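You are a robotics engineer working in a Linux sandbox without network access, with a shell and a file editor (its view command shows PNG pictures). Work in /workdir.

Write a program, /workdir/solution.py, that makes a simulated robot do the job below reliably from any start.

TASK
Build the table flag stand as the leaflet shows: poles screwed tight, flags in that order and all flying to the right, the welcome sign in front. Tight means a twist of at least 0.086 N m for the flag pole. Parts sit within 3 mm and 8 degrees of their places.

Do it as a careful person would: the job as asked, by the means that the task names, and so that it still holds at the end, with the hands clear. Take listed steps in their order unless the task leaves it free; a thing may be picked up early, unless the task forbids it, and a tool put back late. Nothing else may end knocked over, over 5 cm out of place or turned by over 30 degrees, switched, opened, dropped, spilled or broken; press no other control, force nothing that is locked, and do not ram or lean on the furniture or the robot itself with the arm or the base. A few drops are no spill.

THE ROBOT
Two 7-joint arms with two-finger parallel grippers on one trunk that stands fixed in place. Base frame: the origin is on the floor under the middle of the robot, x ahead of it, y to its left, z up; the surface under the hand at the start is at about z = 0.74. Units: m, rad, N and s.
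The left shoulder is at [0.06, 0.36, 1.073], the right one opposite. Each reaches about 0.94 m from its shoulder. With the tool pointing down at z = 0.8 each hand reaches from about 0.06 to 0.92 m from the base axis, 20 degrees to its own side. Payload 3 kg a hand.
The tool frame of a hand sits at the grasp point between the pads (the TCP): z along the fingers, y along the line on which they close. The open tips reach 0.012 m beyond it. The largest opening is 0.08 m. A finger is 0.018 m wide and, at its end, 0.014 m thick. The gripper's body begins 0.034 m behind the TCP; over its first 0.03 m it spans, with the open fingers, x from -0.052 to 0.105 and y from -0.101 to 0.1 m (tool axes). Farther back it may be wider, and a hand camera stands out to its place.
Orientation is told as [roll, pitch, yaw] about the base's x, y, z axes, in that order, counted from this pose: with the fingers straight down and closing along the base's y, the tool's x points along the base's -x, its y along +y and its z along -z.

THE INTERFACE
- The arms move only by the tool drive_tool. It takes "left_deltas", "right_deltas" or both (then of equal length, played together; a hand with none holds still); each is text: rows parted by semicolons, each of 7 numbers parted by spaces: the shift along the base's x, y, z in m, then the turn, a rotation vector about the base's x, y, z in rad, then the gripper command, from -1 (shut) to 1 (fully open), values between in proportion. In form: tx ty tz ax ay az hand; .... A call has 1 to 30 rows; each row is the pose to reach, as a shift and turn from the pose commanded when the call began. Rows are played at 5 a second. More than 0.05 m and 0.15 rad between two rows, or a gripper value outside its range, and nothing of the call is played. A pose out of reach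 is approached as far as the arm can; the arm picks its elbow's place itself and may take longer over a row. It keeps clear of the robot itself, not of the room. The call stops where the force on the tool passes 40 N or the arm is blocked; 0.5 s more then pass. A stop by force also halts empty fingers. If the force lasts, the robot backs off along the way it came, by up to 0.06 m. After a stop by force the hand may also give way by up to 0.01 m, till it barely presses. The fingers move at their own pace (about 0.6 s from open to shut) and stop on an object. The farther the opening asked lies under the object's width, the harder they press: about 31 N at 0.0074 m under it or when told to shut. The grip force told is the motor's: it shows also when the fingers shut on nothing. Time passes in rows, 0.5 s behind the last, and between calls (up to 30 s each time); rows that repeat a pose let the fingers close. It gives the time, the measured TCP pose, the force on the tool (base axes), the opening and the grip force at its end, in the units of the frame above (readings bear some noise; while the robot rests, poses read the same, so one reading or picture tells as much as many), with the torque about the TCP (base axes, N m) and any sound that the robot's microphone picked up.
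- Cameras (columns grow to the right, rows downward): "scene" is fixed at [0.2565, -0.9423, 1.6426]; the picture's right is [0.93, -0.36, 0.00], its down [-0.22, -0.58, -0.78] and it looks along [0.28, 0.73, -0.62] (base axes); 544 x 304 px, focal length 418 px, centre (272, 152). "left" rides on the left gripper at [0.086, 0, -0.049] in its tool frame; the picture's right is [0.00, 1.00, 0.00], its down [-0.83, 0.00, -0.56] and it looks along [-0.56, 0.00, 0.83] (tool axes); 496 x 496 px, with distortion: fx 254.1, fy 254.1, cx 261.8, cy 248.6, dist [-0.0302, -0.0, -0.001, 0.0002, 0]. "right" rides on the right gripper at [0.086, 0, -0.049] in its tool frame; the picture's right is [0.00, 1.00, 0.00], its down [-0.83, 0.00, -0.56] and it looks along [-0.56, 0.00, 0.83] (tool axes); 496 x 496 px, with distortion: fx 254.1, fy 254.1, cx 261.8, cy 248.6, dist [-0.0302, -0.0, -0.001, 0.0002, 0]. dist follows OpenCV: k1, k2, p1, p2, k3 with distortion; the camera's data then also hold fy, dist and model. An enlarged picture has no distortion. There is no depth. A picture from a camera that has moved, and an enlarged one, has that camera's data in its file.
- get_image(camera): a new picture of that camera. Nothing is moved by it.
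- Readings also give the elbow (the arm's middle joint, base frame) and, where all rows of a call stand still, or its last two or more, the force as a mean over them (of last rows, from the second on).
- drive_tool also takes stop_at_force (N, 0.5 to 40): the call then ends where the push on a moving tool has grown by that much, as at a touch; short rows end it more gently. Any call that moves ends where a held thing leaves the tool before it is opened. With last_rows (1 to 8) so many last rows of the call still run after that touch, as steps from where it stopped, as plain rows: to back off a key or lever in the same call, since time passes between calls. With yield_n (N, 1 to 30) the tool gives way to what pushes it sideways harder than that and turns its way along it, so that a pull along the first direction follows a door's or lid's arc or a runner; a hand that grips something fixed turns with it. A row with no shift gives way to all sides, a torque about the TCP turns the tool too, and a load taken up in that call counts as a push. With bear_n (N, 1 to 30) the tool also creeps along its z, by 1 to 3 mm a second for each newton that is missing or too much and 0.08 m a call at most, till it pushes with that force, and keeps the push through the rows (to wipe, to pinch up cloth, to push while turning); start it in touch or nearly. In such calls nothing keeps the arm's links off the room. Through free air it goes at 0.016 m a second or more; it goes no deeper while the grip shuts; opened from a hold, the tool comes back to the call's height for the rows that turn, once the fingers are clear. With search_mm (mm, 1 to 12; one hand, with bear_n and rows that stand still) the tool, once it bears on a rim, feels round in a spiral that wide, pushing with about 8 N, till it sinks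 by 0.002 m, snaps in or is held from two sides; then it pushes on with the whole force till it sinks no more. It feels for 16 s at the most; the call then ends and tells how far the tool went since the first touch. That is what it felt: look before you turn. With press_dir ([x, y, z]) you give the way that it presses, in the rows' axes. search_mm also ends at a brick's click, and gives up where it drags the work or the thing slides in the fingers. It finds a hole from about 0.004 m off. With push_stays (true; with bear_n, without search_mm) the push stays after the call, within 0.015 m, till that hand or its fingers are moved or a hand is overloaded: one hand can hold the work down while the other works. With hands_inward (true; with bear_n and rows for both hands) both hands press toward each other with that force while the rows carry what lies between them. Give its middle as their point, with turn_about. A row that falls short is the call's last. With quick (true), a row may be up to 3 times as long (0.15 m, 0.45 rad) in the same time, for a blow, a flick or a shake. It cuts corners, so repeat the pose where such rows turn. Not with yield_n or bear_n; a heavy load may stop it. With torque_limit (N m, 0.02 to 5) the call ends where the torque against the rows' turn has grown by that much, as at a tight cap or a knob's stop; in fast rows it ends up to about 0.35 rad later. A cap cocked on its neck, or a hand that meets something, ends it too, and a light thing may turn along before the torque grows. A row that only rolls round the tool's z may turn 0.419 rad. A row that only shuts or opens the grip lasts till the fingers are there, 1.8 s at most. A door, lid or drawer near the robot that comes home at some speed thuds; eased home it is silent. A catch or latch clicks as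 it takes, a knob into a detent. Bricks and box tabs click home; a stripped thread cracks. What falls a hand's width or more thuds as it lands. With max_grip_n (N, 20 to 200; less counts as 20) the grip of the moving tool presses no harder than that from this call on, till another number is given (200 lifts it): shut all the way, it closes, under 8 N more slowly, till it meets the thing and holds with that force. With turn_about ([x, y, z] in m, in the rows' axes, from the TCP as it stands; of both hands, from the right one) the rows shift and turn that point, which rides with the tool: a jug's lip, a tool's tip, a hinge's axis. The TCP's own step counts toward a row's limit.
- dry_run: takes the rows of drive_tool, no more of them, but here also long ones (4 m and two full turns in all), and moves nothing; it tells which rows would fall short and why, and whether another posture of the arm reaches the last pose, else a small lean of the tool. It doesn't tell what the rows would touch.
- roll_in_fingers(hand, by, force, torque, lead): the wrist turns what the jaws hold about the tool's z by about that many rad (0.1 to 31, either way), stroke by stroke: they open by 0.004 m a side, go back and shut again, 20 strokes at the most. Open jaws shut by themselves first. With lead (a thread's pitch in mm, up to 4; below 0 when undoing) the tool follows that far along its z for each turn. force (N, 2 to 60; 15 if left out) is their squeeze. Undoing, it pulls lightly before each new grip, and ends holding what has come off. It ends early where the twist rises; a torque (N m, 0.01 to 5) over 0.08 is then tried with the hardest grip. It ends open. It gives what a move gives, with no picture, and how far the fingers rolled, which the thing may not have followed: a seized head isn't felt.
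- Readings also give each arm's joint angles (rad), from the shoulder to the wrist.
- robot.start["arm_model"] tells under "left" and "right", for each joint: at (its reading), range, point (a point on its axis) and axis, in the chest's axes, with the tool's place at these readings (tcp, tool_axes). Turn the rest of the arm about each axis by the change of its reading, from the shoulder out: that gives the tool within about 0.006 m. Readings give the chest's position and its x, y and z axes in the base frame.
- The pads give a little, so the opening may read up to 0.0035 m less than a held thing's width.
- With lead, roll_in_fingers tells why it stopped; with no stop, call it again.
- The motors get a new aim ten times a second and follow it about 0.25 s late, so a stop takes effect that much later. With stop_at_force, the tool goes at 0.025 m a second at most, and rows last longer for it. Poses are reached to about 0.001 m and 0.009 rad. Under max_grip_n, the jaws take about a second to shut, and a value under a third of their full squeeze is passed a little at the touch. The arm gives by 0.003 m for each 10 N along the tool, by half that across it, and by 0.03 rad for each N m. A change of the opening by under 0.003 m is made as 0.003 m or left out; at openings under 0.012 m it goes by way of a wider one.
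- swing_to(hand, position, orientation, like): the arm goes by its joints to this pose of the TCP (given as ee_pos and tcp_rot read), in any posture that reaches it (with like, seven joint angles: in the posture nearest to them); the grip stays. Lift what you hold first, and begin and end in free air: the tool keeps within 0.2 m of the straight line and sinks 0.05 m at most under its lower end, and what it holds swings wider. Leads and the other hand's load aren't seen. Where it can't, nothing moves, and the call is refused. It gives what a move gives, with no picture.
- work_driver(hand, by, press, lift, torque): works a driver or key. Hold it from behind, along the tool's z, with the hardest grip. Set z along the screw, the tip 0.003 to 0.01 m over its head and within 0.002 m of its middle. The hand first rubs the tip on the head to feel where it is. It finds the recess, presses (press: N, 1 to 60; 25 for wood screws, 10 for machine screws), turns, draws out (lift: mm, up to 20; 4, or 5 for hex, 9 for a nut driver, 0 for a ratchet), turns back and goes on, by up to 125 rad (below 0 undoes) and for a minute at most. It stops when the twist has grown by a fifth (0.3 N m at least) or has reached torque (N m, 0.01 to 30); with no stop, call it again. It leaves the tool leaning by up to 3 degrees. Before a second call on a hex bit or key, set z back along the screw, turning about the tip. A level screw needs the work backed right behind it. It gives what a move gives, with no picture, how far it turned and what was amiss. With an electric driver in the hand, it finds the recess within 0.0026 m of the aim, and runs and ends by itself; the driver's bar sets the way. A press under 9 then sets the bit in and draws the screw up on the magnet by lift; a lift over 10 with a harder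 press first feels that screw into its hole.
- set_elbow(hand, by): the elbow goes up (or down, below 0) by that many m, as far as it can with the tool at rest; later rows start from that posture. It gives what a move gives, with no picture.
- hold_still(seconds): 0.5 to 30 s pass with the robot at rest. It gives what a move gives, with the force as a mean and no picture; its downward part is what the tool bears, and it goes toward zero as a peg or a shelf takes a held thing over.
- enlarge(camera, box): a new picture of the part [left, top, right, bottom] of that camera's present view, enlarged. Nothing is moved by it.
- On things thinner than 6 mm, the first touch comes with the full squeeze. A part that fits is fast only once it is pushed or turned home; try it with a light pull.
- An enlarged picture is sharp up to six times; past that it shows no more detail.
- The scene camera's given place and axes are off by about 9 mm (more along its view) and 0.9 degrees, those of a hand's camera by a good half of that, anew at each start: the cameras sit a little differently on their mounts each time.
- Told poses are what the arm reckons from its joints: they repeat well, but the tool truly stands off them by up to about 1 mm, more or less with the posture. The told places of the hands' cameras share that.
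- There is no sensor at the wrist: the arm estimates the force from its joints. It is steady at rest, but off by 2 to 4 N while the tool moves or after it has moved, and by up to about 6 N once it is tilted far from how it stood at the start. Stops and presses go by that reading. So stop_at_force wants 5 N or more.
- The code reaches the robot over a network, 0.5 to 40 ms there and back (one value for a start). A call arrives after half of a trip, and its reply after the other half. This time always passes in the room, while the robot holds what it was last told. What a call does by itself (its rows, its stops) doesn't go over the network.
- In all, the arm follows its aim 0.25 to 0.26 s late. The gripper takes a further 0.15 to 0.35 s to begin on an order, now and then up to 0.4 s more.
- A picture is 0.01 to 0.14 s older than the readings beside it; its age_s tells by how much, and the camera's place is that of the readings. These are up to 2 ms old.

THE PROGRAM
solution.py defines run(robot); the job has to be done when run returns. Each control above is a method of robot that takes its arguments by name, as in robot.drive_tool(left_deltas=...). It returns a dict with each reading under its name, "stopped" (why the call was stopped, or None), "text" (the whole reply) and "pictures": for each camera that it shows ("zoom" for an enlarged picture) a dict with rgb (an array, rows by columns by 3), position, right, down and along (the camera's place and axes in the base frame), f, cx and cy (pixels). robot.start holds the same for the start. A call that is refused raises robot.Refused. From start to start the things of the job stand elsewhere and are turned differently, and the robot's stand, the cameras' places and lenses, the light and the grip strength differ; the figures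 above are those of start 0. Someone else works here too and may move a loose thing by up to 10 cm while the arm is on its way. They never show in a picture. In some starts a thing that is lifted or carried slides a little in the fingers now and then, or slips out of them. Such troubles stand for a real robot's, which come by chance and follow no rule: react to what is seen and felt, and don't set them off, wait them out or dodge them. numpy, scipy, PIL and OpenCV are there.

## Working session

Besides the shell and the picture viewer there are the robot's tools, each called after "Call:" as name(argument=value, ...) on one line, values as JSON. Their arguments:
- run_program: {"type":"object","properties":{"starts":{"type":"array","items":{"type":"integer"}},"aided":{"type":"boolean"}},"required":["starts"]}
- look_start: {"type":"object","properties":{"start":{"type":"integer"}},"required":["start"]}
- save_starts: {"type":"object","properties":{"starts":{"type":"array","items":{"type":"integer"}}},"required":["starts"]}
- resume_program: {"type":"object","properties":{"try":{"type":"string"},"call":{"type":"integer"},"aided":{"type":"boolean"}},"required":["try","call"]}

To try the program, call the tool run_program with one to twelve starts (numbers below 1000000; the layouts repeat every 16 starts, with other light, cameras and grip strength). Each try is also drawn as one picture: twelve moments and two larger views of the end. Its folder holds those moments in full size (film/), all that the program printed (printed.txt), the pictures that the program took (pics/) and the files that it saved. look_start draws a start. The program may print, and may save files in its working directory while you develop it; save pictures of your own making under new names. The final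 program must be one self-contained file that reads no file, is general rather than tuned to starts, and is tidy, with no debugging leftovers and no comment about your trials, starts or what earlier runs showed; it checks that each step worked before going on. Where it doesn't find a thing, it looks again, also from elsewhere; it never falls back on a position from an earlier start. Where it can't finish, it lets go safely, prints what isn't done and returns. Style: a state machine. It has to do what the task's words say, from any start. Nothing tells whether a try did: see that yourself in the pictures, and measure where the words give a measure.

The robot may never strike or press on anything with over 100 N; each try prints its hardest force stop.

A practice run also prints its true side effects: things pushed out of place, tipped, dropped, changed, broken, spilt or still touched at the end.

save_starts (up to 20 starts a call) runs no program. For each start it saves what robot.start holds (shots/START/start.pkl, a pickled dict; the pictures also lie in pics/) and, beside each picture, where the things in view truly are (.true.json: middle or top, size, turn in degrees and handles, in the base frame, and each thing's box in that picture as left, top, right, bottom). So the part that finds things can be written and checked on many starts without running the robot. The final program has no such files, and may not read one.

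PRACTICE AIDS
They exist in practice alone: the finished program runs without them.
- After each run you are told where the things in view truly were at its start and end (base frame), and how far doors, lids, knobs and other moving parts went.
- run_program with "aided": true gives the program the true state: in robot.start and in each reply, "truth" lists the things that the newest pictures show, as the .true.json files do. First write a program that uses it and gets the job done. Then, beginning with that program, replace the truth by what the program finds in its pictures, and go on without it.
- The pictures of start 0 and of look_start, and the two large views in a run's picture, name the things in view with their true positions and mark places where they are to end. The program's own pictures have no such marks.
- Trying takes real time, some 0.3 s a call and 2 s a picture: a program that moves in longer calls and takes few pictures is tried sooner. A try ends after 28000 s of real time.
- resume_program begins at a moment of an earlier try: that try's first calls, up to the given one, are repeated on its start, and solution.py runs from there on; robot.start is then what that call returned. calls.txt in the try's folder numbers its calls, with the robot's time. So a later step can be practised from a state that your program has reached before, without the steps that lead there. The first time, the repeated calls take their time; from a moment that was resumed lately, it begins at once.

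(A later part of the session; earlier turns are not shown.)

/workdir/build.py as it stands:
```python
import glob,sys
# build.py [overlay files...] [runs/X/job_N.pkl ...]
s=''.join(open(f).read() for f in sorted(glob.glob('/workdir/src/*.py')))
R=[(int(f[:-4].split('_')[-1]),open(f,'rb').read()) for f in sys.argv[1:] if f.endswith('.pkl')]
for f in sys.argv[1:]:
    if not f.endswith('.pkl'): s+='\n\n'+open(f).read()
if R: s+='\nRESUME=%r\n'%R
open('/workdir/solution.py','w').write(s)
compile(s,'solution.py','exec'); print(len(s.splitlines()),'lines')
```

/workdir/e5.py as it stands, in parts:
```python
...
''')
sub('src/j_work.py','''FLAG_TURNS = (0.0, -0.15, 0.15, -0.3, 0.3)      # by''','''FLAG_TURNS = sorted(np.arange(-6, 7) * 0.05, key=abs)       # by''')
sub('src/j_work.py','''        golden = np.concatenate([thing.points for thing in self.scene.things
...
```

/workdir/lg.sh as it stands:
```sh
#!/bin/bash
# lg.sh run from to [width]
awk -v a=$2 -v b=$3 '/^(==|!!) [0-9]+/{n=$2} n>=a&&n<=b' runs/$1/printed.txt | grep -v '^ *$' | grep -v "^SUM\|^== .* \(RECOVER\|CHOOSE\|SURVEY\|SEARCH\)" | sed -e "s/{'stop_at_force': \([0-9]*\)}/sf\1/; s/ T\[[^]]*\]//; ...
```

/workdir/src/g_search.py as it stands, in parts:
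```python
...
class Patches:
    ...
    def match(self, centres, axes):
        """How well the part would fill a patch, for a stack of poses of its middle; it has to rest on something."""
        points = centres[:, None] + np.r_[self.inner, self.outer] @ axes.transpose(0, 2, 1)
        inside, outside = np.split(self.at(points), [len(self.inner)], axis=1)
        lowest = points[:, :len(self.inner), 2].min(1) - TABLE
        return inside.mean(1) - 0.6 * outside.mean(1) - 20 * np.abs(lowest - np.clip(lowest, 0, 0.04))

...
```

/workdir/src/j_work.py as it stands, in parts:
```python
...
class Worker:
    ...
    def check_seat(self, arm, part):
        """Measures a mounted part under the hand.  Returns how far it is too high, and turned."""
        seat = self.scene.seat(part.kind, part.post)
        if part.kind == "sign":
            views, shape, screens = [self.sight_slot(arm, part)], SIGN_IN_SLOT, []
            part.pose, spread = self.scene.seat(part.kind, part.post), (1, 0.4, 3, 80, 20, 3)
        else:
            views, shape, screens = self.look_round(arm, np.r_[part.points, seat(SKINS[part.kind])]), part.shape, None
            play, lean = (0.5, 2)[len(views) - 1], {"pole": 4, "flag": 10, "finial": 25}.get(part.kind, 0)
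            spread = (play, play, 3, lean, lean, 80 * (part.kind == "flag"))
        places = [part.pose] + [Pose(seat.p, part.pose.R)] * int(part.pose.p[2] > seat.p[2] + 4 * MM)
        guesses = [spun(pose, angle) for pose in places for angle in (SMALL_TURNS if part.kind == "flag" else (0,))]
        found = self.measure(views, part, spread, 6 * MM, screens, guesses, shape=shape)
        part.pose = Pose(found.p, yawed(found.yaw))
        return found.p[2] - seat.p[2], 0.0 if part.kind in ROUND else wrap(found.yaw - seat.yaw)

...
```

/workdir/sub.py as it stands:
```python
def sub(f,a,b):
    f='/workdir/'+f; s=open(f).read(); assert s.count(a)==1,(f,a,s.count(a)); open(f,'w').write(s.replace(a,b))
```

```bash
cd /workdir && ./lg.sh 052_start80 337 375 400 | head -30; grep -B6 -A2 "fell short)" runs/051_start71/printed.txt | cut -c1-400 | head -30; sed -n 1,222p src/e_arm.py
```

```text
== 337 FIT t687 w1015
  fit_341_44 q0.85 d[ 3.41 -0.88 -7.46] r[ -4. -21.  -0.]
  fit_341_45 q0.89 d[ 4.42 -1.12 -4.1 ] r[ -6. -27.   0.]
  fit_341_46 q0.90 d[ 5.45 -1.36 -0.77] r[ -7. -33.   0.]
  fit_341_47 q0.98 d[-0.13  0.07 -0.  ] r[ 0. -0.  0.]
!! 343 FIT: the left arm did not arrive (it fell short) ['thread_on', 'line_up', 'follow']
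   text: ["left joints allow a turn about the tool's z of: [3.491, -2.793]"] [[0.323, 0.389, 0.286, 1.82, -0.106, 0.916, -0.593], [-0.672, -0.545, 0.0, 2.478, -0.002, 1.204, -0.675]]
== 345 FIT t702 w1047
  fit_348_48 q0.93 d[ 3.7   0.21 -3.23] r[  1. -22.  -0.]
  fit_348_49 q1.00 d[ 0.05 -0.32 -0.  ] r[0. 0. 0.]
  #353 drive l n8 sf7 p[597.9, -0.2, 969.6] F[4.4, -3.6, -2.0] op5.2 g34 stop5 force on the tool changed  
  #354 drive l n6 {'bear_n': 5} p[598.4, -0.1, 969.5] F[4.9, -4.1, 3.5] op5.2 g35  
  fit_358_50 q0.93 d[-0.58 -0.15 -2.49] r[-1.  1.  0.]
  fit_358_51 q1.00 d[-2.52  0.97 -0.  ] r[0. 0. 0.]
  #364 drive l n8 sf7 p[596.8, -0.9, 969.9] F[0.4, -0.7, 0.3] op5.2 g34 stop7 force on the tool changed  
  #365 roll_ l n1 {'by': 31, 'force': 30, 'torque': 0.1, 'lead': 1.0} p[596.6, -0.4, 967.3] F[-0.3, 0.0, 1.1] op12.2 g0  {'fingers rolled': 18.326, 'strokes': 7}
  #366 roll_ l n1 {'by': 31, 'force': 30, 'torque': 0.1, 'lead': 1.0} p[596.6, -0.5, 966.4] F[2.1, -0.7, 1.9] op12.2 g0  {'fingers rolled': 10.158, 'strokes': 7}
  #367 roll_ l n1 {'by': 31, 'force': 30, 'torque': 0.1, 'lead': 1.0} p[596.4, -0.8, 967.4] F[-0.2, 0.7, 1.2] op12.2 g0  {'fingers rolled': 6.929, 'strokes': 8}
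== 369 CHECK t918 w1404
  fit_372_52 q0.97 d[0.17 0.09 0.34] r[ 0. -0. -0.]
check pole 2 0.3 0.0
== 372 TIGHTEN t921 w1410
  fit_377_53 q0.75 d[-2.04  1.76 -2.62] r[ 2. -2.  0.]
  fit_212_26 q0.87 d[-3.03  3.37 -2.75] r[18. 19.  0.]
== 212 FIT t352 w539
  fit_216_27 q0.80 d[ 2.54 -2.71 -4.09] r[-15. -15.  -0.]
  fit_216_28 q0.83 d[ 3.56 -3.69 -1.98] r[-21. -21.  -0.]
  fit_216_29 q0.88 d[ 4.59 -4.72 -0.02] r[-28. -28.   0.]
  fit_216_30 q0.96 d[ 0.25 -0.46 -0.  ] r[-0.  0.  0.]
!! 218 FIT: the left arm did not arrive (it fell short) ['thread_on', 'line_up', 'follow']
   text: ["left joints allow a turn about the tool's z of: [3.316, -2.967]"] [[0.175, 0.394, 0.325, 1.824, -0.131, 0.918, -0.731], [-0.668, -0.543, -0.005, 2.477, -0.003, 1.206, -0.674]]
== 218 RECOVER t363 w558
--
check flag 0 -0.4 0.5
== 980 CHOOSE t2100 w2984
== 980 FINISH t2100 w2984
The flag stand is built.

                                                                                                                                                                                                                                                                                                                                                                                                                
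SUM 982 17 w2987 162!TAKE finial: a finial is not where it was expected; 218!FIT pole: the left arm did not arrive (it fell short); 681!FIT sign: slip; 726 PICK_UP; 738!PICK_UP sign: the fingers missed the sign; 782 PICK_UP; 793!PICK_UP sign: the fingers missed the sign; 835 PICK_UP; 847!PICK_UP sign: the fingers missed the sign; 891 PICK_UP; 901 HAND_OVER


# ------------------------------------------------------------------ the arms

UPPER_ARM, FOREARM, HAND_LENGTH = 0.327, 0.393, 0.207


class Trouble(Exception):
    """A step did not go as it should; the job looks again and has another try."""


class Arm:
    """One arm with its gripper and its camera.  Its poses are told in the frame that the camera sees."""

    TRAVEL, NEAR, GENTLE, CREEP = 40 * MM, 15 * MM, 4 * MM, 1 * MM      # lengths of a row
    OPEN = 0.08

    def __init__(self, robot, name):
        self.robot, self.name = robot, name
        self.side = 1 if name == "left" else -1
        self.shoulder = np.array([0.06, 0.36 * self.side, 1.073])
        self.camera = Camera()
        self.skew = np.zeros(6)     # from the told pose of the tool to the one that its camera is told at
        self.asked = self.OPEN      # the opening last asked for
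        self.loaded = False         # whether a part should be in the fingers
        self.shunned = []           # poses at which something has gone wrong
        self.reply = robot.start

    def reading(self, key):
        return np.array(self.reply[f"{self.name}_{key}"], float)

    @property
    def told(self):
        roll, pitch, yaw = self.reading("tcp_rot")
        return Pose(self.reading("ee_pos"), tool_frame(yaw, pitch, roll))

    @property
    def pose(self):
        told = self.told
        return Pose(told.p + self.skew[:3], turn(self.skew[3:]) @ told.R).raised(self.camera.lift)

    @property
    def opening(self):
        return float(self.reading("opening"))

    def holds(self):
        return self.asked == 0 and self.opening > 0.15 * MM

    # -------- reach

    def azimuth(self, point):
        return math.atan2(point[1] - self.shoulder[1], point[0] - self.shoulder[0])

    def twist(self, pose):
        """A pose's tilt (a rotation vector) and how far its last joint is from the middle of its range."""
        axis = np.cross(-UP, pose.R[:, 2])
        tilt = axis / (np.linalg.norm(axis) + 1e-12) * math.acos(np.clip(-pose.R[2, 2], -1, 1))
        yaw = Pose(pose.p, turn(-tilt) @ pose.R).yaw
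        return tilt, wrap(yaw - self.azimuth(pose.p) + self.side * math.pi / 4)

    def twisted(self, point, tilt, twist):
        return Pose(point, turn(tilt) @ tool_frame(twist + self.azimuth(point) - self.side * math.pi / 4))

    def wrist(self, pose, forearm=None):
        """The wrist's centre; it lies beside the tool's axis, on the side that the forearm comes from."""
        along = pose.R[:, 2]
        flange = pose.p - HAND_LENGTH * along
        back = self.shoulder - flange if forearm is None else forearm
        return flange + 0.088 * unit(back - (back @ along) * along)

    def posture(self, pose):
        """The wrist, the forearm's axis from there, and the elbow, when the elbow is as high as it can be."""
        wrist = self.wrist(pose)
        for _ in range(2):
            way, length = unit(self.shoulder - wrist), np.linalg.norm(self.shoulder - wrist)
            out = unit(UP - way[2] * way)
            angle = math.acos(min(1.0, (FOREARM ** 2 + length ** 2 - UPPER_ARM ** 2) / (2 * FOREARM * length)))
            forearm = math.cos(angle + 0.212) * way + math.sin(angle + 0.212) * out
            wrist = self.wrist(pose, forearm)
        return wrist, forearm, wrist + FOREARM * (math.cos(angle) * way + math.sin(angle) * out)

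    def wrung(self, pose, most=1.5):
        """How far the last joint is from the middle of its range; a lean to the side adds to the twist, by so much at most."""
        twist, forearm = self.twist(pose)[1], self.posture(pose)[1] @ pose.R
        return abs(twist + np.clip(wrap(math.atan2(forearm[1], forearm[0]) + self.side * math.pi / 4 - twist), -most, most))

    def forearm_roll(self, pose):
        """How far the forearm has to roll, so that the wrist bends toward a pose that leans far."""
        wrist, forearm, _ = self.posture(pose)
        inward, bend = (unit(np.cross(forearm, way) + 1e-9) for way in (self.shoulder - wrist, pose.R[:, 2]))
        return math.acos(np.clip(inward @ bend, -1, 1))

    def joints(self, pose):
        """The joint angles that give an upright pose, with the elbow as high as it can be."""
        wrist, forearm, elbow = self.posture(pose)
        heading = self.azimuth(wrist)
        ahead = yawed(heading)[:, 0]
        lean = math.atan2((elbow - self.shoulder) @ ahead, elbow[2] - self.shoulder[2]) - 0.255
        slope = math.atan2(forearm[2], -forearm @ ahead)
        return [-self.side * heading, lean, 0.0, math.pi / 2 + slope - lean, 0.0, math.pi / 2 - slope,
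                self.side * self.twist(pose)[1] - math.pi / 4]

    def slack(self, pose):
        """How much farther the arm could stretch at this pose."""
        return 0.712 - np.linalg.norm(self.wrist(pose) - self.shoulder)

    def pulled_in(self, pose):
        """The pose, moved level toward the shoulder as far as it takes to reach it with ease."""
        inward = unit(at_height(self.shoulder - pose.p, 0))
        for _ in range(60):
            if self.slack(pose) > 4 * MM:
                break
            pose = pose.shifted(5 * MM * inward)
        return pose

    def upright(self, pose):
        return self.pulled_in(self.twisted(pose.p, np.zeros(3), self.twist(pose)[1]))

    # -------- moving

    def call(self, control, **arguments):
        """Uses one of the robot's controls; returns why it was stopped, or None."""
        self.reply = control(**arguments)
        signs = {"leant on": "it touched something", "out of reach": "it fell short"}
        stop = self.reply["stopped"] or next((why for sign, why in signs.items() if sign in self.reply["text"]), None)
        if self.loaded and (not self.holds() or "left the tool" in (stop or "")):
            raise Trouble(f"the part has slipped out of the {self.name} hand")
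        return stop

    def line(self, start, goal, step):
        """The poses of the rows along a straight line, turning the way that the last joint can."""
        (tilt, twist), (last_tilt, last_twist) = self.twist(start), self.twist(goal)
        first_yaw, last_yaw = twist + self.azimuth(start.p), last_twist + self.azimuth(goal.p)
        angle = abs(last_yaw - first_yaw) + np.linalg.norm(last_tilt - tilt)
        count = max(1, math.ceil(np.linalg.norm(goal.p - start.p) / step - 1e-6), math.ceil(angle / 0.13))
        poses = []
        for share in np.arange(1, count + 1) / count:
            point = start.p + share * (goal.p - start.p)
            poses.append(self.twisted(point, tilt + share * (last_tilt - tilt),
                                      first_yaw + share * (last_yaw - first_yaw) - self.azimuth(point)))
        return poses

    def rows(self, start, poses):
        grip = 2 * self.asked / self.OPEN - 1
        return "; ".join(" ".join(f"{value:.6f}" for value in (*(pose.p - start.p), *turn_of(pose.R @ start.R.T), grip))
                         for pose in poses)

    def play(self, poses, **options):
        """Drives through the poses; returns why it was stopped, or None."""
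        start = self.pose
        for first in range(0, len(poses), 22):
            batch = poses[first:first + 22]
            stop = self.call(self.robot.drive_tool, **{f"{self.name}_deltas": self.rows(start, batch)}, **options)
            if stop:
                return stop
            start = batch[-1]
        return None

    def follow(self, poses, **options):
        """Drives through poses that should be free."""
        goal = poses[-1]
        stop = self.play(poses + [goal], **options)
        if not stop and 2.5 * MM < np.linalg.norm(self.pose.p - goal.p) < 25 * MM:
            stop = self.play(self.line(self.pose, goal, self.NEAR) + [goal], **options)
        if stop or np.linalg.norm(self.pose.p - goal.p) > 5 * MM:
            raise Trouble(f"the {self.name} arm did not arrive ({stop or 'it fell short'})")

    def move(self, goal, step=NEAR, **options):
        self.follow(self.line(self.pose, goal, step), **options)

    def settle(self, goal, within=0.4 * MM, point=(0, 0, 0)):
        """Corrects what the last move has left at a point of the tool; by halves, since small moves overshoot."""
        for _ in range(4):
            pose = self.pose
            angle = turn_of(goal.R @ pose.R.T)
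            if np.linalg.norm((goal(point) - pose(point)) * (1, 1, 0.5)) < within and np.linalg.norm(angle) < 0.008:
                return
            self.move(Pose(pose.p + 0.6 * (goal.p - pose.p), turn(0.6 * angle) @ pose.R))

    def feel(self, shift, step=CREEP, force=7):
        """Goes straight on until the tool touches something; returns whether it did."""
        start = self.pose
        stop = self.play(self.line(start, start.shifted(shift), step), stop_at_force=force)
        if stop and "force on the tool" not in stop:
            raise Trouble(f"the {self.name} arm was held up ({stop})")
        return stop is not None

    def jaws(self, opening):
        self.asked = opening
        return self.play([self.pose] * 5)

    def swing_to(self, goal):
        """Goes by the joints to an upright pose in free air.  This also undoes the drift of the elbow."""
        stop = self.call(self.robot.swing_to, hand=self.name, position=goal.p.tolist(),
                         orientation=[0.0, 0.0, goal.yaw], like=self.joints(goal))
        if stop:
            raise Trouble(f"the {self.name} arm did not arrive ({stop})")

    def can_follow(self, poses):
        """Asks the robot whether it could drive along these poses."""
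        spots = poses[::-math.ceil(len(poses) / 30)][::-1]
        answer = self.robot.dry_run(**{f"{self.name}_deltas": self.rows(self.pose, spots)})
        return not answer.get(f"{self.name} hand would fall short")

    # -------- looking

    def picture(self, box):
        picture = self.robot.enlarge(camera=self.name, box=[round(edge) for edge in box])["pictures"]["zoom"]
        view = View(picture, self.camera, self.opening)
        tool, told = view.told @ MOUNT.inverse(), self.told
        self.skew = np.r_[tool.p - told.p, turn_of(tool.R @ told.R.T)]
        return view

    def look(self, points, margin):
        """A picture of some points and what lies within the margin round them."""
        seen = (self.pose @ MOUNT).nudged(self.camera.mend).inverse()(np.atleast_2d(points))
        depth = np.maximum(seen[:, 2:], 0.02)
        pixels, rim = 254 * seen[:, :2] / depth + (262, 249), 254 * margin / depth
        low, high = (pixels - rim).min(0), (pixels + rim).max(0)
        half = np.clip((high - low).max() / 2, 42, 247)
        middle = np.clip((low + high) / 2, half, 495 - half)
        return self.picture([*(middle - half), *(middle + half)])
```

```bash
cd /workdir && python - <<'EOF'
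import glob,re
for run in sorted(glob.glob('runs/05[123]_start*')):
    L=open(run+'/printed.txt').read().split('\n')
    i=max((k for k,l in enumerate(L) if l.startswith('check sign')),default=None)
    if i is None: continue
    o=[];best=None
    for l in L[i:]:
        m=re.match(r'\s+fit_\d+_\d+ q([\d.]+) d\[(.*?)\]',l)
        if m:
            q=float(m[1]); d=[float(x) for x in m[2].split()]
            if best is None or q>best[0]: best=(q,d)
        if l.startswith('check flag') or l.startswith('!!'):
            if best: o.append('%s%.2f(%.1f,%.1f)'%('!' if l[0]=='!' else '',best[0],best[1][0],best[1][1]))
            best=None
    print(run[5:],*o)
EOF
sed -n 1,140p src/c_vision.py | sed -n 60,140p
```

```text
051_start68 0.98(0.0,0.4) 0.85(-0.2,1.6) 1.00(-0.3,1.7) 0.97(-1.1,0.7)
051_start69 0.99(-0.8,0.1) 0.97(-0.2,-0.1) 0.97(-0.9,-0.1) 1.00(-1.3,0.3)
051_start70 0.89(-1.6,-0.6) 0.96(0.2,-0.6) 0.86(-0.8,0.2) 0.99(-0.5,0.4) 0.99(-0.9,-0.6) 0.99(-0.3,-0.0) 0.99(-1.3,-0.8)
051_start71 0.97(-0.9,-1.1) 0.98(-1.3,-0.1) 0.98(-0.6,-0.1) 0.98(-0.3,-0.4)
051_start72 0.98(0.1,0.7) 0.98(0.6,-0.9) 1.00(-0.8,0.3) 0.97(-0.0,-0.2)
051_start73 0.92(-1.8,1.2) 0.84(-1.9,1.1) 0.98(-1.1,0.1) 0.97(-0.5,0.9)
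051_start74 0.98(0.2,1.2) 0.96(-0.4,0.7) 0.93(-0.8,0.8) 0.98(-0.4,0.7)
051_start75 0.99(-1.4,0.5) 0.96(0.6,0.1) 0.89(0.2,-1.4) 0.97(-1.1,-0.3) 0.99(-1.5,0.4)
051_start76 0.99(-0.2,1.1) 0.95(-0.2,0.5) 0.99(-0.6,1.0) 0.97(0.1,1.3)
051_start77 0.99(-0.1,0.1) 0.97(0.8,1.2) 0.95(1.3,1.4) 0.96(0.6,0.6)
051_start78 0.98(-0.3,0.3) 0.99(0.1,-0.2) 0.96(0.7,0.6) 0.97(-0.2,-0.7)
051_start79 0.96(0.5,0.8) 0.95(-1.1,0.4) 1.00(0.0,0.8) 0.98(0.9,0.8)
052_start81 !0.26(0.4,-1.4) 0.98(0.3,-1.6) 0.98(-0.8,-2.2) 0.98(-1.4,-2.8) 0.94(-0.2,-2.2)
052_start82 0.99(1.7,-0.2) 0.98(-1.0,0.6) 0.92(0.2,1.0) 0.99(0.8,2.2)
052_start83 0.99(-0.5,0.2) 0.97(0.6,0.2) 0.97(0.1,0.5) 0.94(0.3,0.3)
052_start84 0.94(-2.7,-0.2) 0.82(-1.7,0.4) 0.99(-2.0,0.6) 0.99(-1.7,-0.2)
052_start85 0.97(-0.2,0.1) 0.99(0.4,0.1) 0.98(-0.5,-0.0) 0.94(-0.6,-0.1)
052_start86 0.99(2.0,2.0) 0.96(-0.6,1.8) 1.00(0.8,0.9) 0.96(-0.1,1.2)
052_start87 1.00(2.0,1.8) 0.98(1.1,1.3) 0.99(0.5,1.4) 0.92(0.6,0.9)
052_start90 0.98(0.9,0.0) 0.93(-0.2,-0.7) 0.95(-2.3,-0.7) 0.97(-0.4,0.8)
052_start92 0.96(-0.1,-0.3) 0.96(-1.5,-0.7) 1.00(0.1,-0.5) 0.97(0.3,-0.4)
052_start94 0.95(-2.1,-1.3) 0.98(-1.0,-0.8) 0.96(-0.3,-0.8) 0.98(-0.9,-1.7)
052_start95 0.94(-0.5,1.5) 0.96(-1.9,-0.2) 0.98(-0.7,1.0) 0.91(-1.4,2.0)
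053_start80 1.00(1.1,0.7) 0.97(0.1,1.0) 0.96(1.6,-0.3) 0.98(1.2,0.4)
        """The mask of the pixels that convex pieces (in the base frame) cover."""
        mask, eye = np.zeros(self.rgb.shape[:2], np.uint8), self.eye
        for piece in pieces:
            depth = (piece - eye.p) @ eye.R[:, 2] - 5 * MM
            ahead, shares = piece[depth > 0, None], depth[depth > 0, None] / (depth[depth > 0, None] - depth[depth <= 0])
            if len(ahead):      # what lies behind the camera is cut off
                corners = np.concatenate([ahead, ahead + shares[..., None] * (piece[depth <= 0] - ahead)], 1).reshape(-1, 3)
                hull = cv2.convexHull(np.clip(self.project(corners, eye), -2e4, 2e4).astype(np.float32))
                cv2.fillConvexPoly(mask, np.round(16 * hull).astype(np.int32), 1, shift=4)
        return mask

    def hand_pieces(self):
        """The fingers and the gripper's body, a little too large, in the base frame."""
        half = self.opening / 2 / MM
        pieces = [brick((-26, 26), (-105, 105), (-45, -33.5))]
        for side in (-1, 1):
            pieces.append(brick((-10.5, 10.5), side * (half + np.array([-1.5, 16])), (-13, 13.5)))
            pieces.append(np.r_[brick((-11, 11), side * (half + np.array([5, 18])), (-5,)),
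                                brick((-13, 13), side * (half + np.array([3, 30])), (-36, -24))])
        tool = self.tool
        return [tool(piece) for piece in pieces]


def ramp(value, low, high):
    return np.clip((value - low) / (high - low), 0, 1)


def brass(a, b, light):
    return np.minimum(b, 1.0)


def steel(a, b, light):
    return light - 1.5 * np.clip(b, -0.1, 0.4)


def likeness(tint):
    """A feature that is highest where the picture has this tint."""
    return lambda a, b, light: -np.minimum(np.hypot(a - tint[0], b - tint[1]), 0.8)


def outline(view, pieces, hidden, step=3.0):
    """Points along the visible outline of convex pieces: where they are in space, and their normals in the picture."""
    blocked = view.cover(pieces) | hidden
    points, normals = [], []
    for piece in pieces:
        pixels = view.project(piece)
        corners = cv2.convexHull(pixels.astype(np.float32), returnPoints=False)[:, 0]
        following = np.roll(corners, -1)
        edge = pixels[following] - pixels[corners]
        length = np.linalg.norm(edge, axis=1) + 1e-9
        way = np.r_[0, np.cumsum(length)]
        along = np.arange(step / 2, way[-1], max(step, way[-1] / 1500))
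        k = np.searchsorted(way, along) - 1
        share = ((along - way[k]) / length[k])[:, None]
        point = piece[corners[k]] * (1 - share) + piece[following[k]] * share
        normal = np.c_[edge[k, 1], -edge[k, 0]] / length[k, None]
        outside = np.round(view.project(point) + 2 * normal).astype(int)
        seen = np.all((outside > 4) & (outside < np.array(view.size) - 5), axis=1)
        seen[seen] = blocked[outside[seen, 1], outside[seen, 0]] == 0
        points.append(point[seen])
        normals.append(normal[seen])
    return np.concatenate(points), np.concatenate(normals)


def best_overlay(feature, pixels, normals, reach, stretch):
    """An outline's pixels, shifted by up to reach and stretched by up to that share, where they lie best on edges."""
    smooth = cv2.GaussianBlur(cv2.pyrDown(feature), (0, 0), 0.7)
    slope = np.dstack([cv2.Sobel(smooth, -1, 1, 0), cv2.Sobel(smooth, -1, 0, 1)]) / 16
    slope /= np.linalg.norm(slope, axis=2, keepdims=True) + 0.02
    rarity = 1 / (((normals @ normals[::4].T) ** 4).mean(1) + 0.05)    # so that the ends of a slim shape count, too
    inward = -normals * rarity[:, None] / rarity.sum()
    reach = max(1, round(reach / 2))
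    border = reach + 60
    slope = cv2.copyMakeBorder(slope, *[border] * 4, cv2.BORDER_CONSTANT)
    offsets = np.arange(-reach, reach + 1) / reach
    dislike = 0.03 * (offsets[:, None] ** 2 + offsets ** 2)
    spokes = pixels - pixels.mean(0)
    count = min(6, int(stretch * np.abs(spokes).max() / 3))
    tries = []
    for share in np.linspace(-1, 1, 2 * count + 1) * bool(count):
        stretched = pixels + share * min(stretch, 0.2) * spokes
```

```bash
cd /workdir && python - <<'EOF'
from sub import sub
sub('src/j_work.py','''            play, lean = (0.5, 2)[len(views) - 1], {"pole": 4, "flag": 10, "finial": 25}.get(part.kind, 0)
''','''            play = 2 if len(views) > 1 or part.doubts else 0.5
            lean = {"pole": 4, "flag": 10, "finial": 25}.get(part.kind, 0)
''')
EOF
python build.py; python -m pyflakes solution.py 2>&1 | head; grep -n "#" solution.py | cut -c1-190; sed -n 1,30p solution.py; grep -n "open(\|pickle\|import" solution.py
```

```text
2736 lines
python3.13: No module named pyflakes
25:# ------------------------------------------------------------------ geometry
104:# ------------------------------------------------------------------ the parts
105:# A shape is a list of convex pieces, each given by its corners.
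135:# The base's frame lies on its top face: x to the right and y to the back, seen from the front.
141:THREAD_TURN = 25.0      # in rad, from where a pole rests on its stud until it is down
150:# The rack's frame lies at the foot of its first flag, with x along the flags and y to the back.
157:# As the leaflet shows them, from left to right.
160:# Tints as (log red/green, log green/blue), counted from the grey of the table.
163:# ------------------------------------------------------------------ pictures
169:FEWEST_SIGHTS = 8       # that a calibration may rest on
176:        self.mend = np.zeros(6)     # from its told pose to its true one
177:        self.lift = 0.0             # added to the arm's heights, so that the table is at TABLE
178:        self.grey = np.zeros(3)     # the tints that it gives to the table
189:        self.carried = []           # the pieces of what the hand held
226:            if len(ahead):      # what lies behind the camera is cut off
290:    rarity = 1 / (((normals @ normals[::4].T) ** 4).mean(1) + 0.05)    # so that the ends of a slim shape count, too
410:        for _ in range(7):      # a posture whose error turns out large counts for less
422:# ------------------------------------------------------------------ the survey
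651:# ------------------------------------------------------------------ the arms
663:    TRAVEL, NEAR, GENTLE, CREEP = 40 * MM, 15 * MM, 4 * MM, 1 * MM      # lengths of a row
671:        self.skew = np.zeros(6)     # from the told pose of the tool to the one that its camera is told at
672:        self.asked = self.OPEN      # the opening last asked for
673:        self.loaded = False         # whether a part should be in the fingers
674:        self.shunned = []           # poses at which something has gone wrong
697:    # -------- reach
767:    # -------- moving
853:    # -------- looking
873:# ------------------------------------------------------------------ keeping clear
942:        body = min(box_gap(pose, BODY_BOXES, near), links / 2 - 4 * MM)     # the arm picks its posture itself
952:# ------------------------------------------------------------------ what stands where
957:STEPS = ("rosette", "pole", "flag", "finial", "sign")      # in the leaflet's order
961:# Heights over the base's top: where a part's foot ends up, and the top of what it goes onto.
976:        self.post = post        # once it is mounted: the number of its stud from the left, or SLOT_POST
977:        self.fetched = False    # whether it has been brought nearer
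978:        self.done = False       # whether it has been found to sit as it should
979:        self.spun = 0.0         # how far a pole has been spun on its thread
980:        self.mends = 0          # how often it has been taken hold of again on its post
981:        self.pushes = 0         # how often it has been pushed since it fell
982:        self.doubts = 0         # how often in a row it has been missed at its pose
1028:        self.front = 0.0        # the near edge of the part of the table that is in use
1120:# ------------------------------------------------------------------ parts that have gone astray
1122:FLOORS = TABLE + MM * np.array([0, 6, 16, 30])      # the table, and the fixtures' tops, holes and slots
1126:# What is printed on both faces of the flat parts: the pen's width and its strokes, in mm from the face's middle.
1127:# The waves on the blue flag look the same upside down.
1168:        places.insert(int(thing.kind != "sign"), at_height(thing.pose.p, TABLE))     # a standing sign hardly shows
1265:    if thing.kind == "sign":    # its two faces are alike
1273:    if thing.kind == "rosette" and pose.R[2, 2] < 0:      # its two faces can't be told apart
1302:# ------------------------------------------------------------------ planning
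1303:# A grip is the pose of the tool in the frame of the part that it holds.
1307:CRUISE = TABLE + 0.26       # whatever is above this height passes over everything
1309:EASY = 2.0                  # an effort below this leaves room to spare
1381:# The flags leave no room for an upright hand over the slot.  So the sign goes into the slot's mouth
1382:# leaning to the front, and the finger that it then rests on raises it until it drops in.
1398:# A part that has fallen over is pinched wherever there is room.  Mostly the other hand then has to take it over.
1399:PINCH_ROOM = 10 * MM        # by how much the fingers open wider than the part
1400:HEAVINESS = {"pole": 25.0, "sign": 10.0}    # the effort for each metre that a part's middle lies beside its grip
1515:# How a part is to be taken.  It goes to its post, or only nearer if that is None;
1516:# swing tells how far a flag has to be pushed round on its peg first.  For a fallen part,
1517:# width tells how wide it is at the grasp, or end where the tool is to push it to.
1529:        for other in self.scene.fallen():       # it must not get between the fingers
1565:                # Parts far to the right go first, while there are posts that the right arm reaches.
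1632:        # In such a grip it can only be laid down again, where it has more room.
1730:                    cramped = ramp(room, 0.045, 0.02) if kind == "sign" else 0.0    # it may fall over
1809:# ------------------------------------------------------------------ skills
1811:# How far a part may shift (mm) and turn (mrad) in the fingers: across the pads, through them, and along its own z.
1814:SMALL_TURNS = sorted(np.arange(-6, 7) * 0.05, key=abs)      # by which a part may have turned on its post or in a pinch
1825:        self.aim = None     # the arm that was sent somewhere last, and the pose
1826:        self.load = None    # the part that is held
1827:        self.holder = None  # the arm that holds it
1829:        self.fumbles = 0    # the setbacks since it was taken
1835:    # -------- getting about
1887:    # -------- measuring
1916:        if thing.post is not None:      # its place is known, but it may sit too high
1950:            risen = (pose @ own.inverse()).p @ axis - tool.p @ axis     # a part does not slide up into the hand
1966:        shape = part.shape[:1] if part.kind == "finial" else part.shape     # the ball mirrors the hand, and has no clear outline
2025:    # -------- taking and leaving
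2050:        if arm.jaws(0.0):       # the tips have caught on the floor
2058:        self.grip = grip @ Pose(grasp.inverse()(arm.pose.p) * (1, 0, 1))     # the pads centre the part
2107:        over = pose.raised(0.035 + abs(self.grip.p[0]) / 2)     # a plate that is held off its middle may droop
2113:            self.lower(TABLE + (-1.5 if part.kind == "sign" else 0.1) * MM, Arm.CREEP)     # the sign's height is not measured
2116:        for _ in range(0 if part.kind in ROUND else 2):     # a plate on its edge falls over if it is let go at once
2139:    # -------- rescuing
2164:        if abs(slope := grasp.R[2, 1]) < 0.07:      # both tips have to come close to the floor
2198:        if part.kind != "sign":     # it can't slide far in a pinch by its edges, and shows badly against the white hand
2227:    # -------- fitting
2282:            if missing > 4 * MM:    # it is jammed in the fingers; once let go it lines up with its post
2298:            if pole.spun > (0.5 if stop else 1.4) * THREAD_TURN:     # weak fingers slip on the tip before the twist rises
2300:            if stop:    # the thread has caught too soon
2380:# ------------------------------------------------------------------ the job
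2406:PATIENCE = 12       # so many setbacks in a row are borne
2409:# How much too high (mm) a part may look on its seat.  What does not yield to mending is an error of the measurement.
2419:        self.views = []         # the pictures of the last survey
2421:        self.laid_out = False   # whether the scene has been laid out with calibrated cameras
2422:        self.setbacks = 0       # since a part was last found to sit as it should
2423:        self.inspected = False  # whether the flags have been looked at again, after everything else
2441:    # -------- the states
2491:        if self.plan.cost == math.inf and scene.step == "pole":     # an erected pole would be in the way
2623:    # -------- finding things
2717:                    - 2 * len(poses) + 1.2 * (part.kind == "rosette"))      # a rosette's flank mirrors the table
"""Builds the table flag stand that the leaflet shows.

The program is a state machine (see Job at the end).  Everything is found with the
two hand cameras: a survey gives rough places, and every grasp and every fit is
measured again from close by, by laying a model's outline onto the pictures.
Lengths are in metres unless a name or a comment says mm.
"""
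import collections
import enum
import functools
import itertools
import math

import cv2
import numpy as np
from scipy.optimize import least_squares
from scipy.spatial import ConvexHull, KDTree
from scipy.spatial.transform import Rotation

MM = 0.001
UP = np.array([0.0, 0.0, 1.0])
HANDS = ("left", "right")


# ------------------------------------------------------------------ geometry

def turn(vector):
    """The rotation matrix of a rotation vector."""
    return cv2.Rodrigues(np.asarray(vector, float))[0]

8:import collections
9:import enum
10:import functools
11:import itertools
12:import math
14:import cv2
15:import numpy as np
16:from scipy.optimize import least_squares
17:from scipy.spatial import ConvexHull, KDTree
18:from scipy.spatial.transform import Rotation
```

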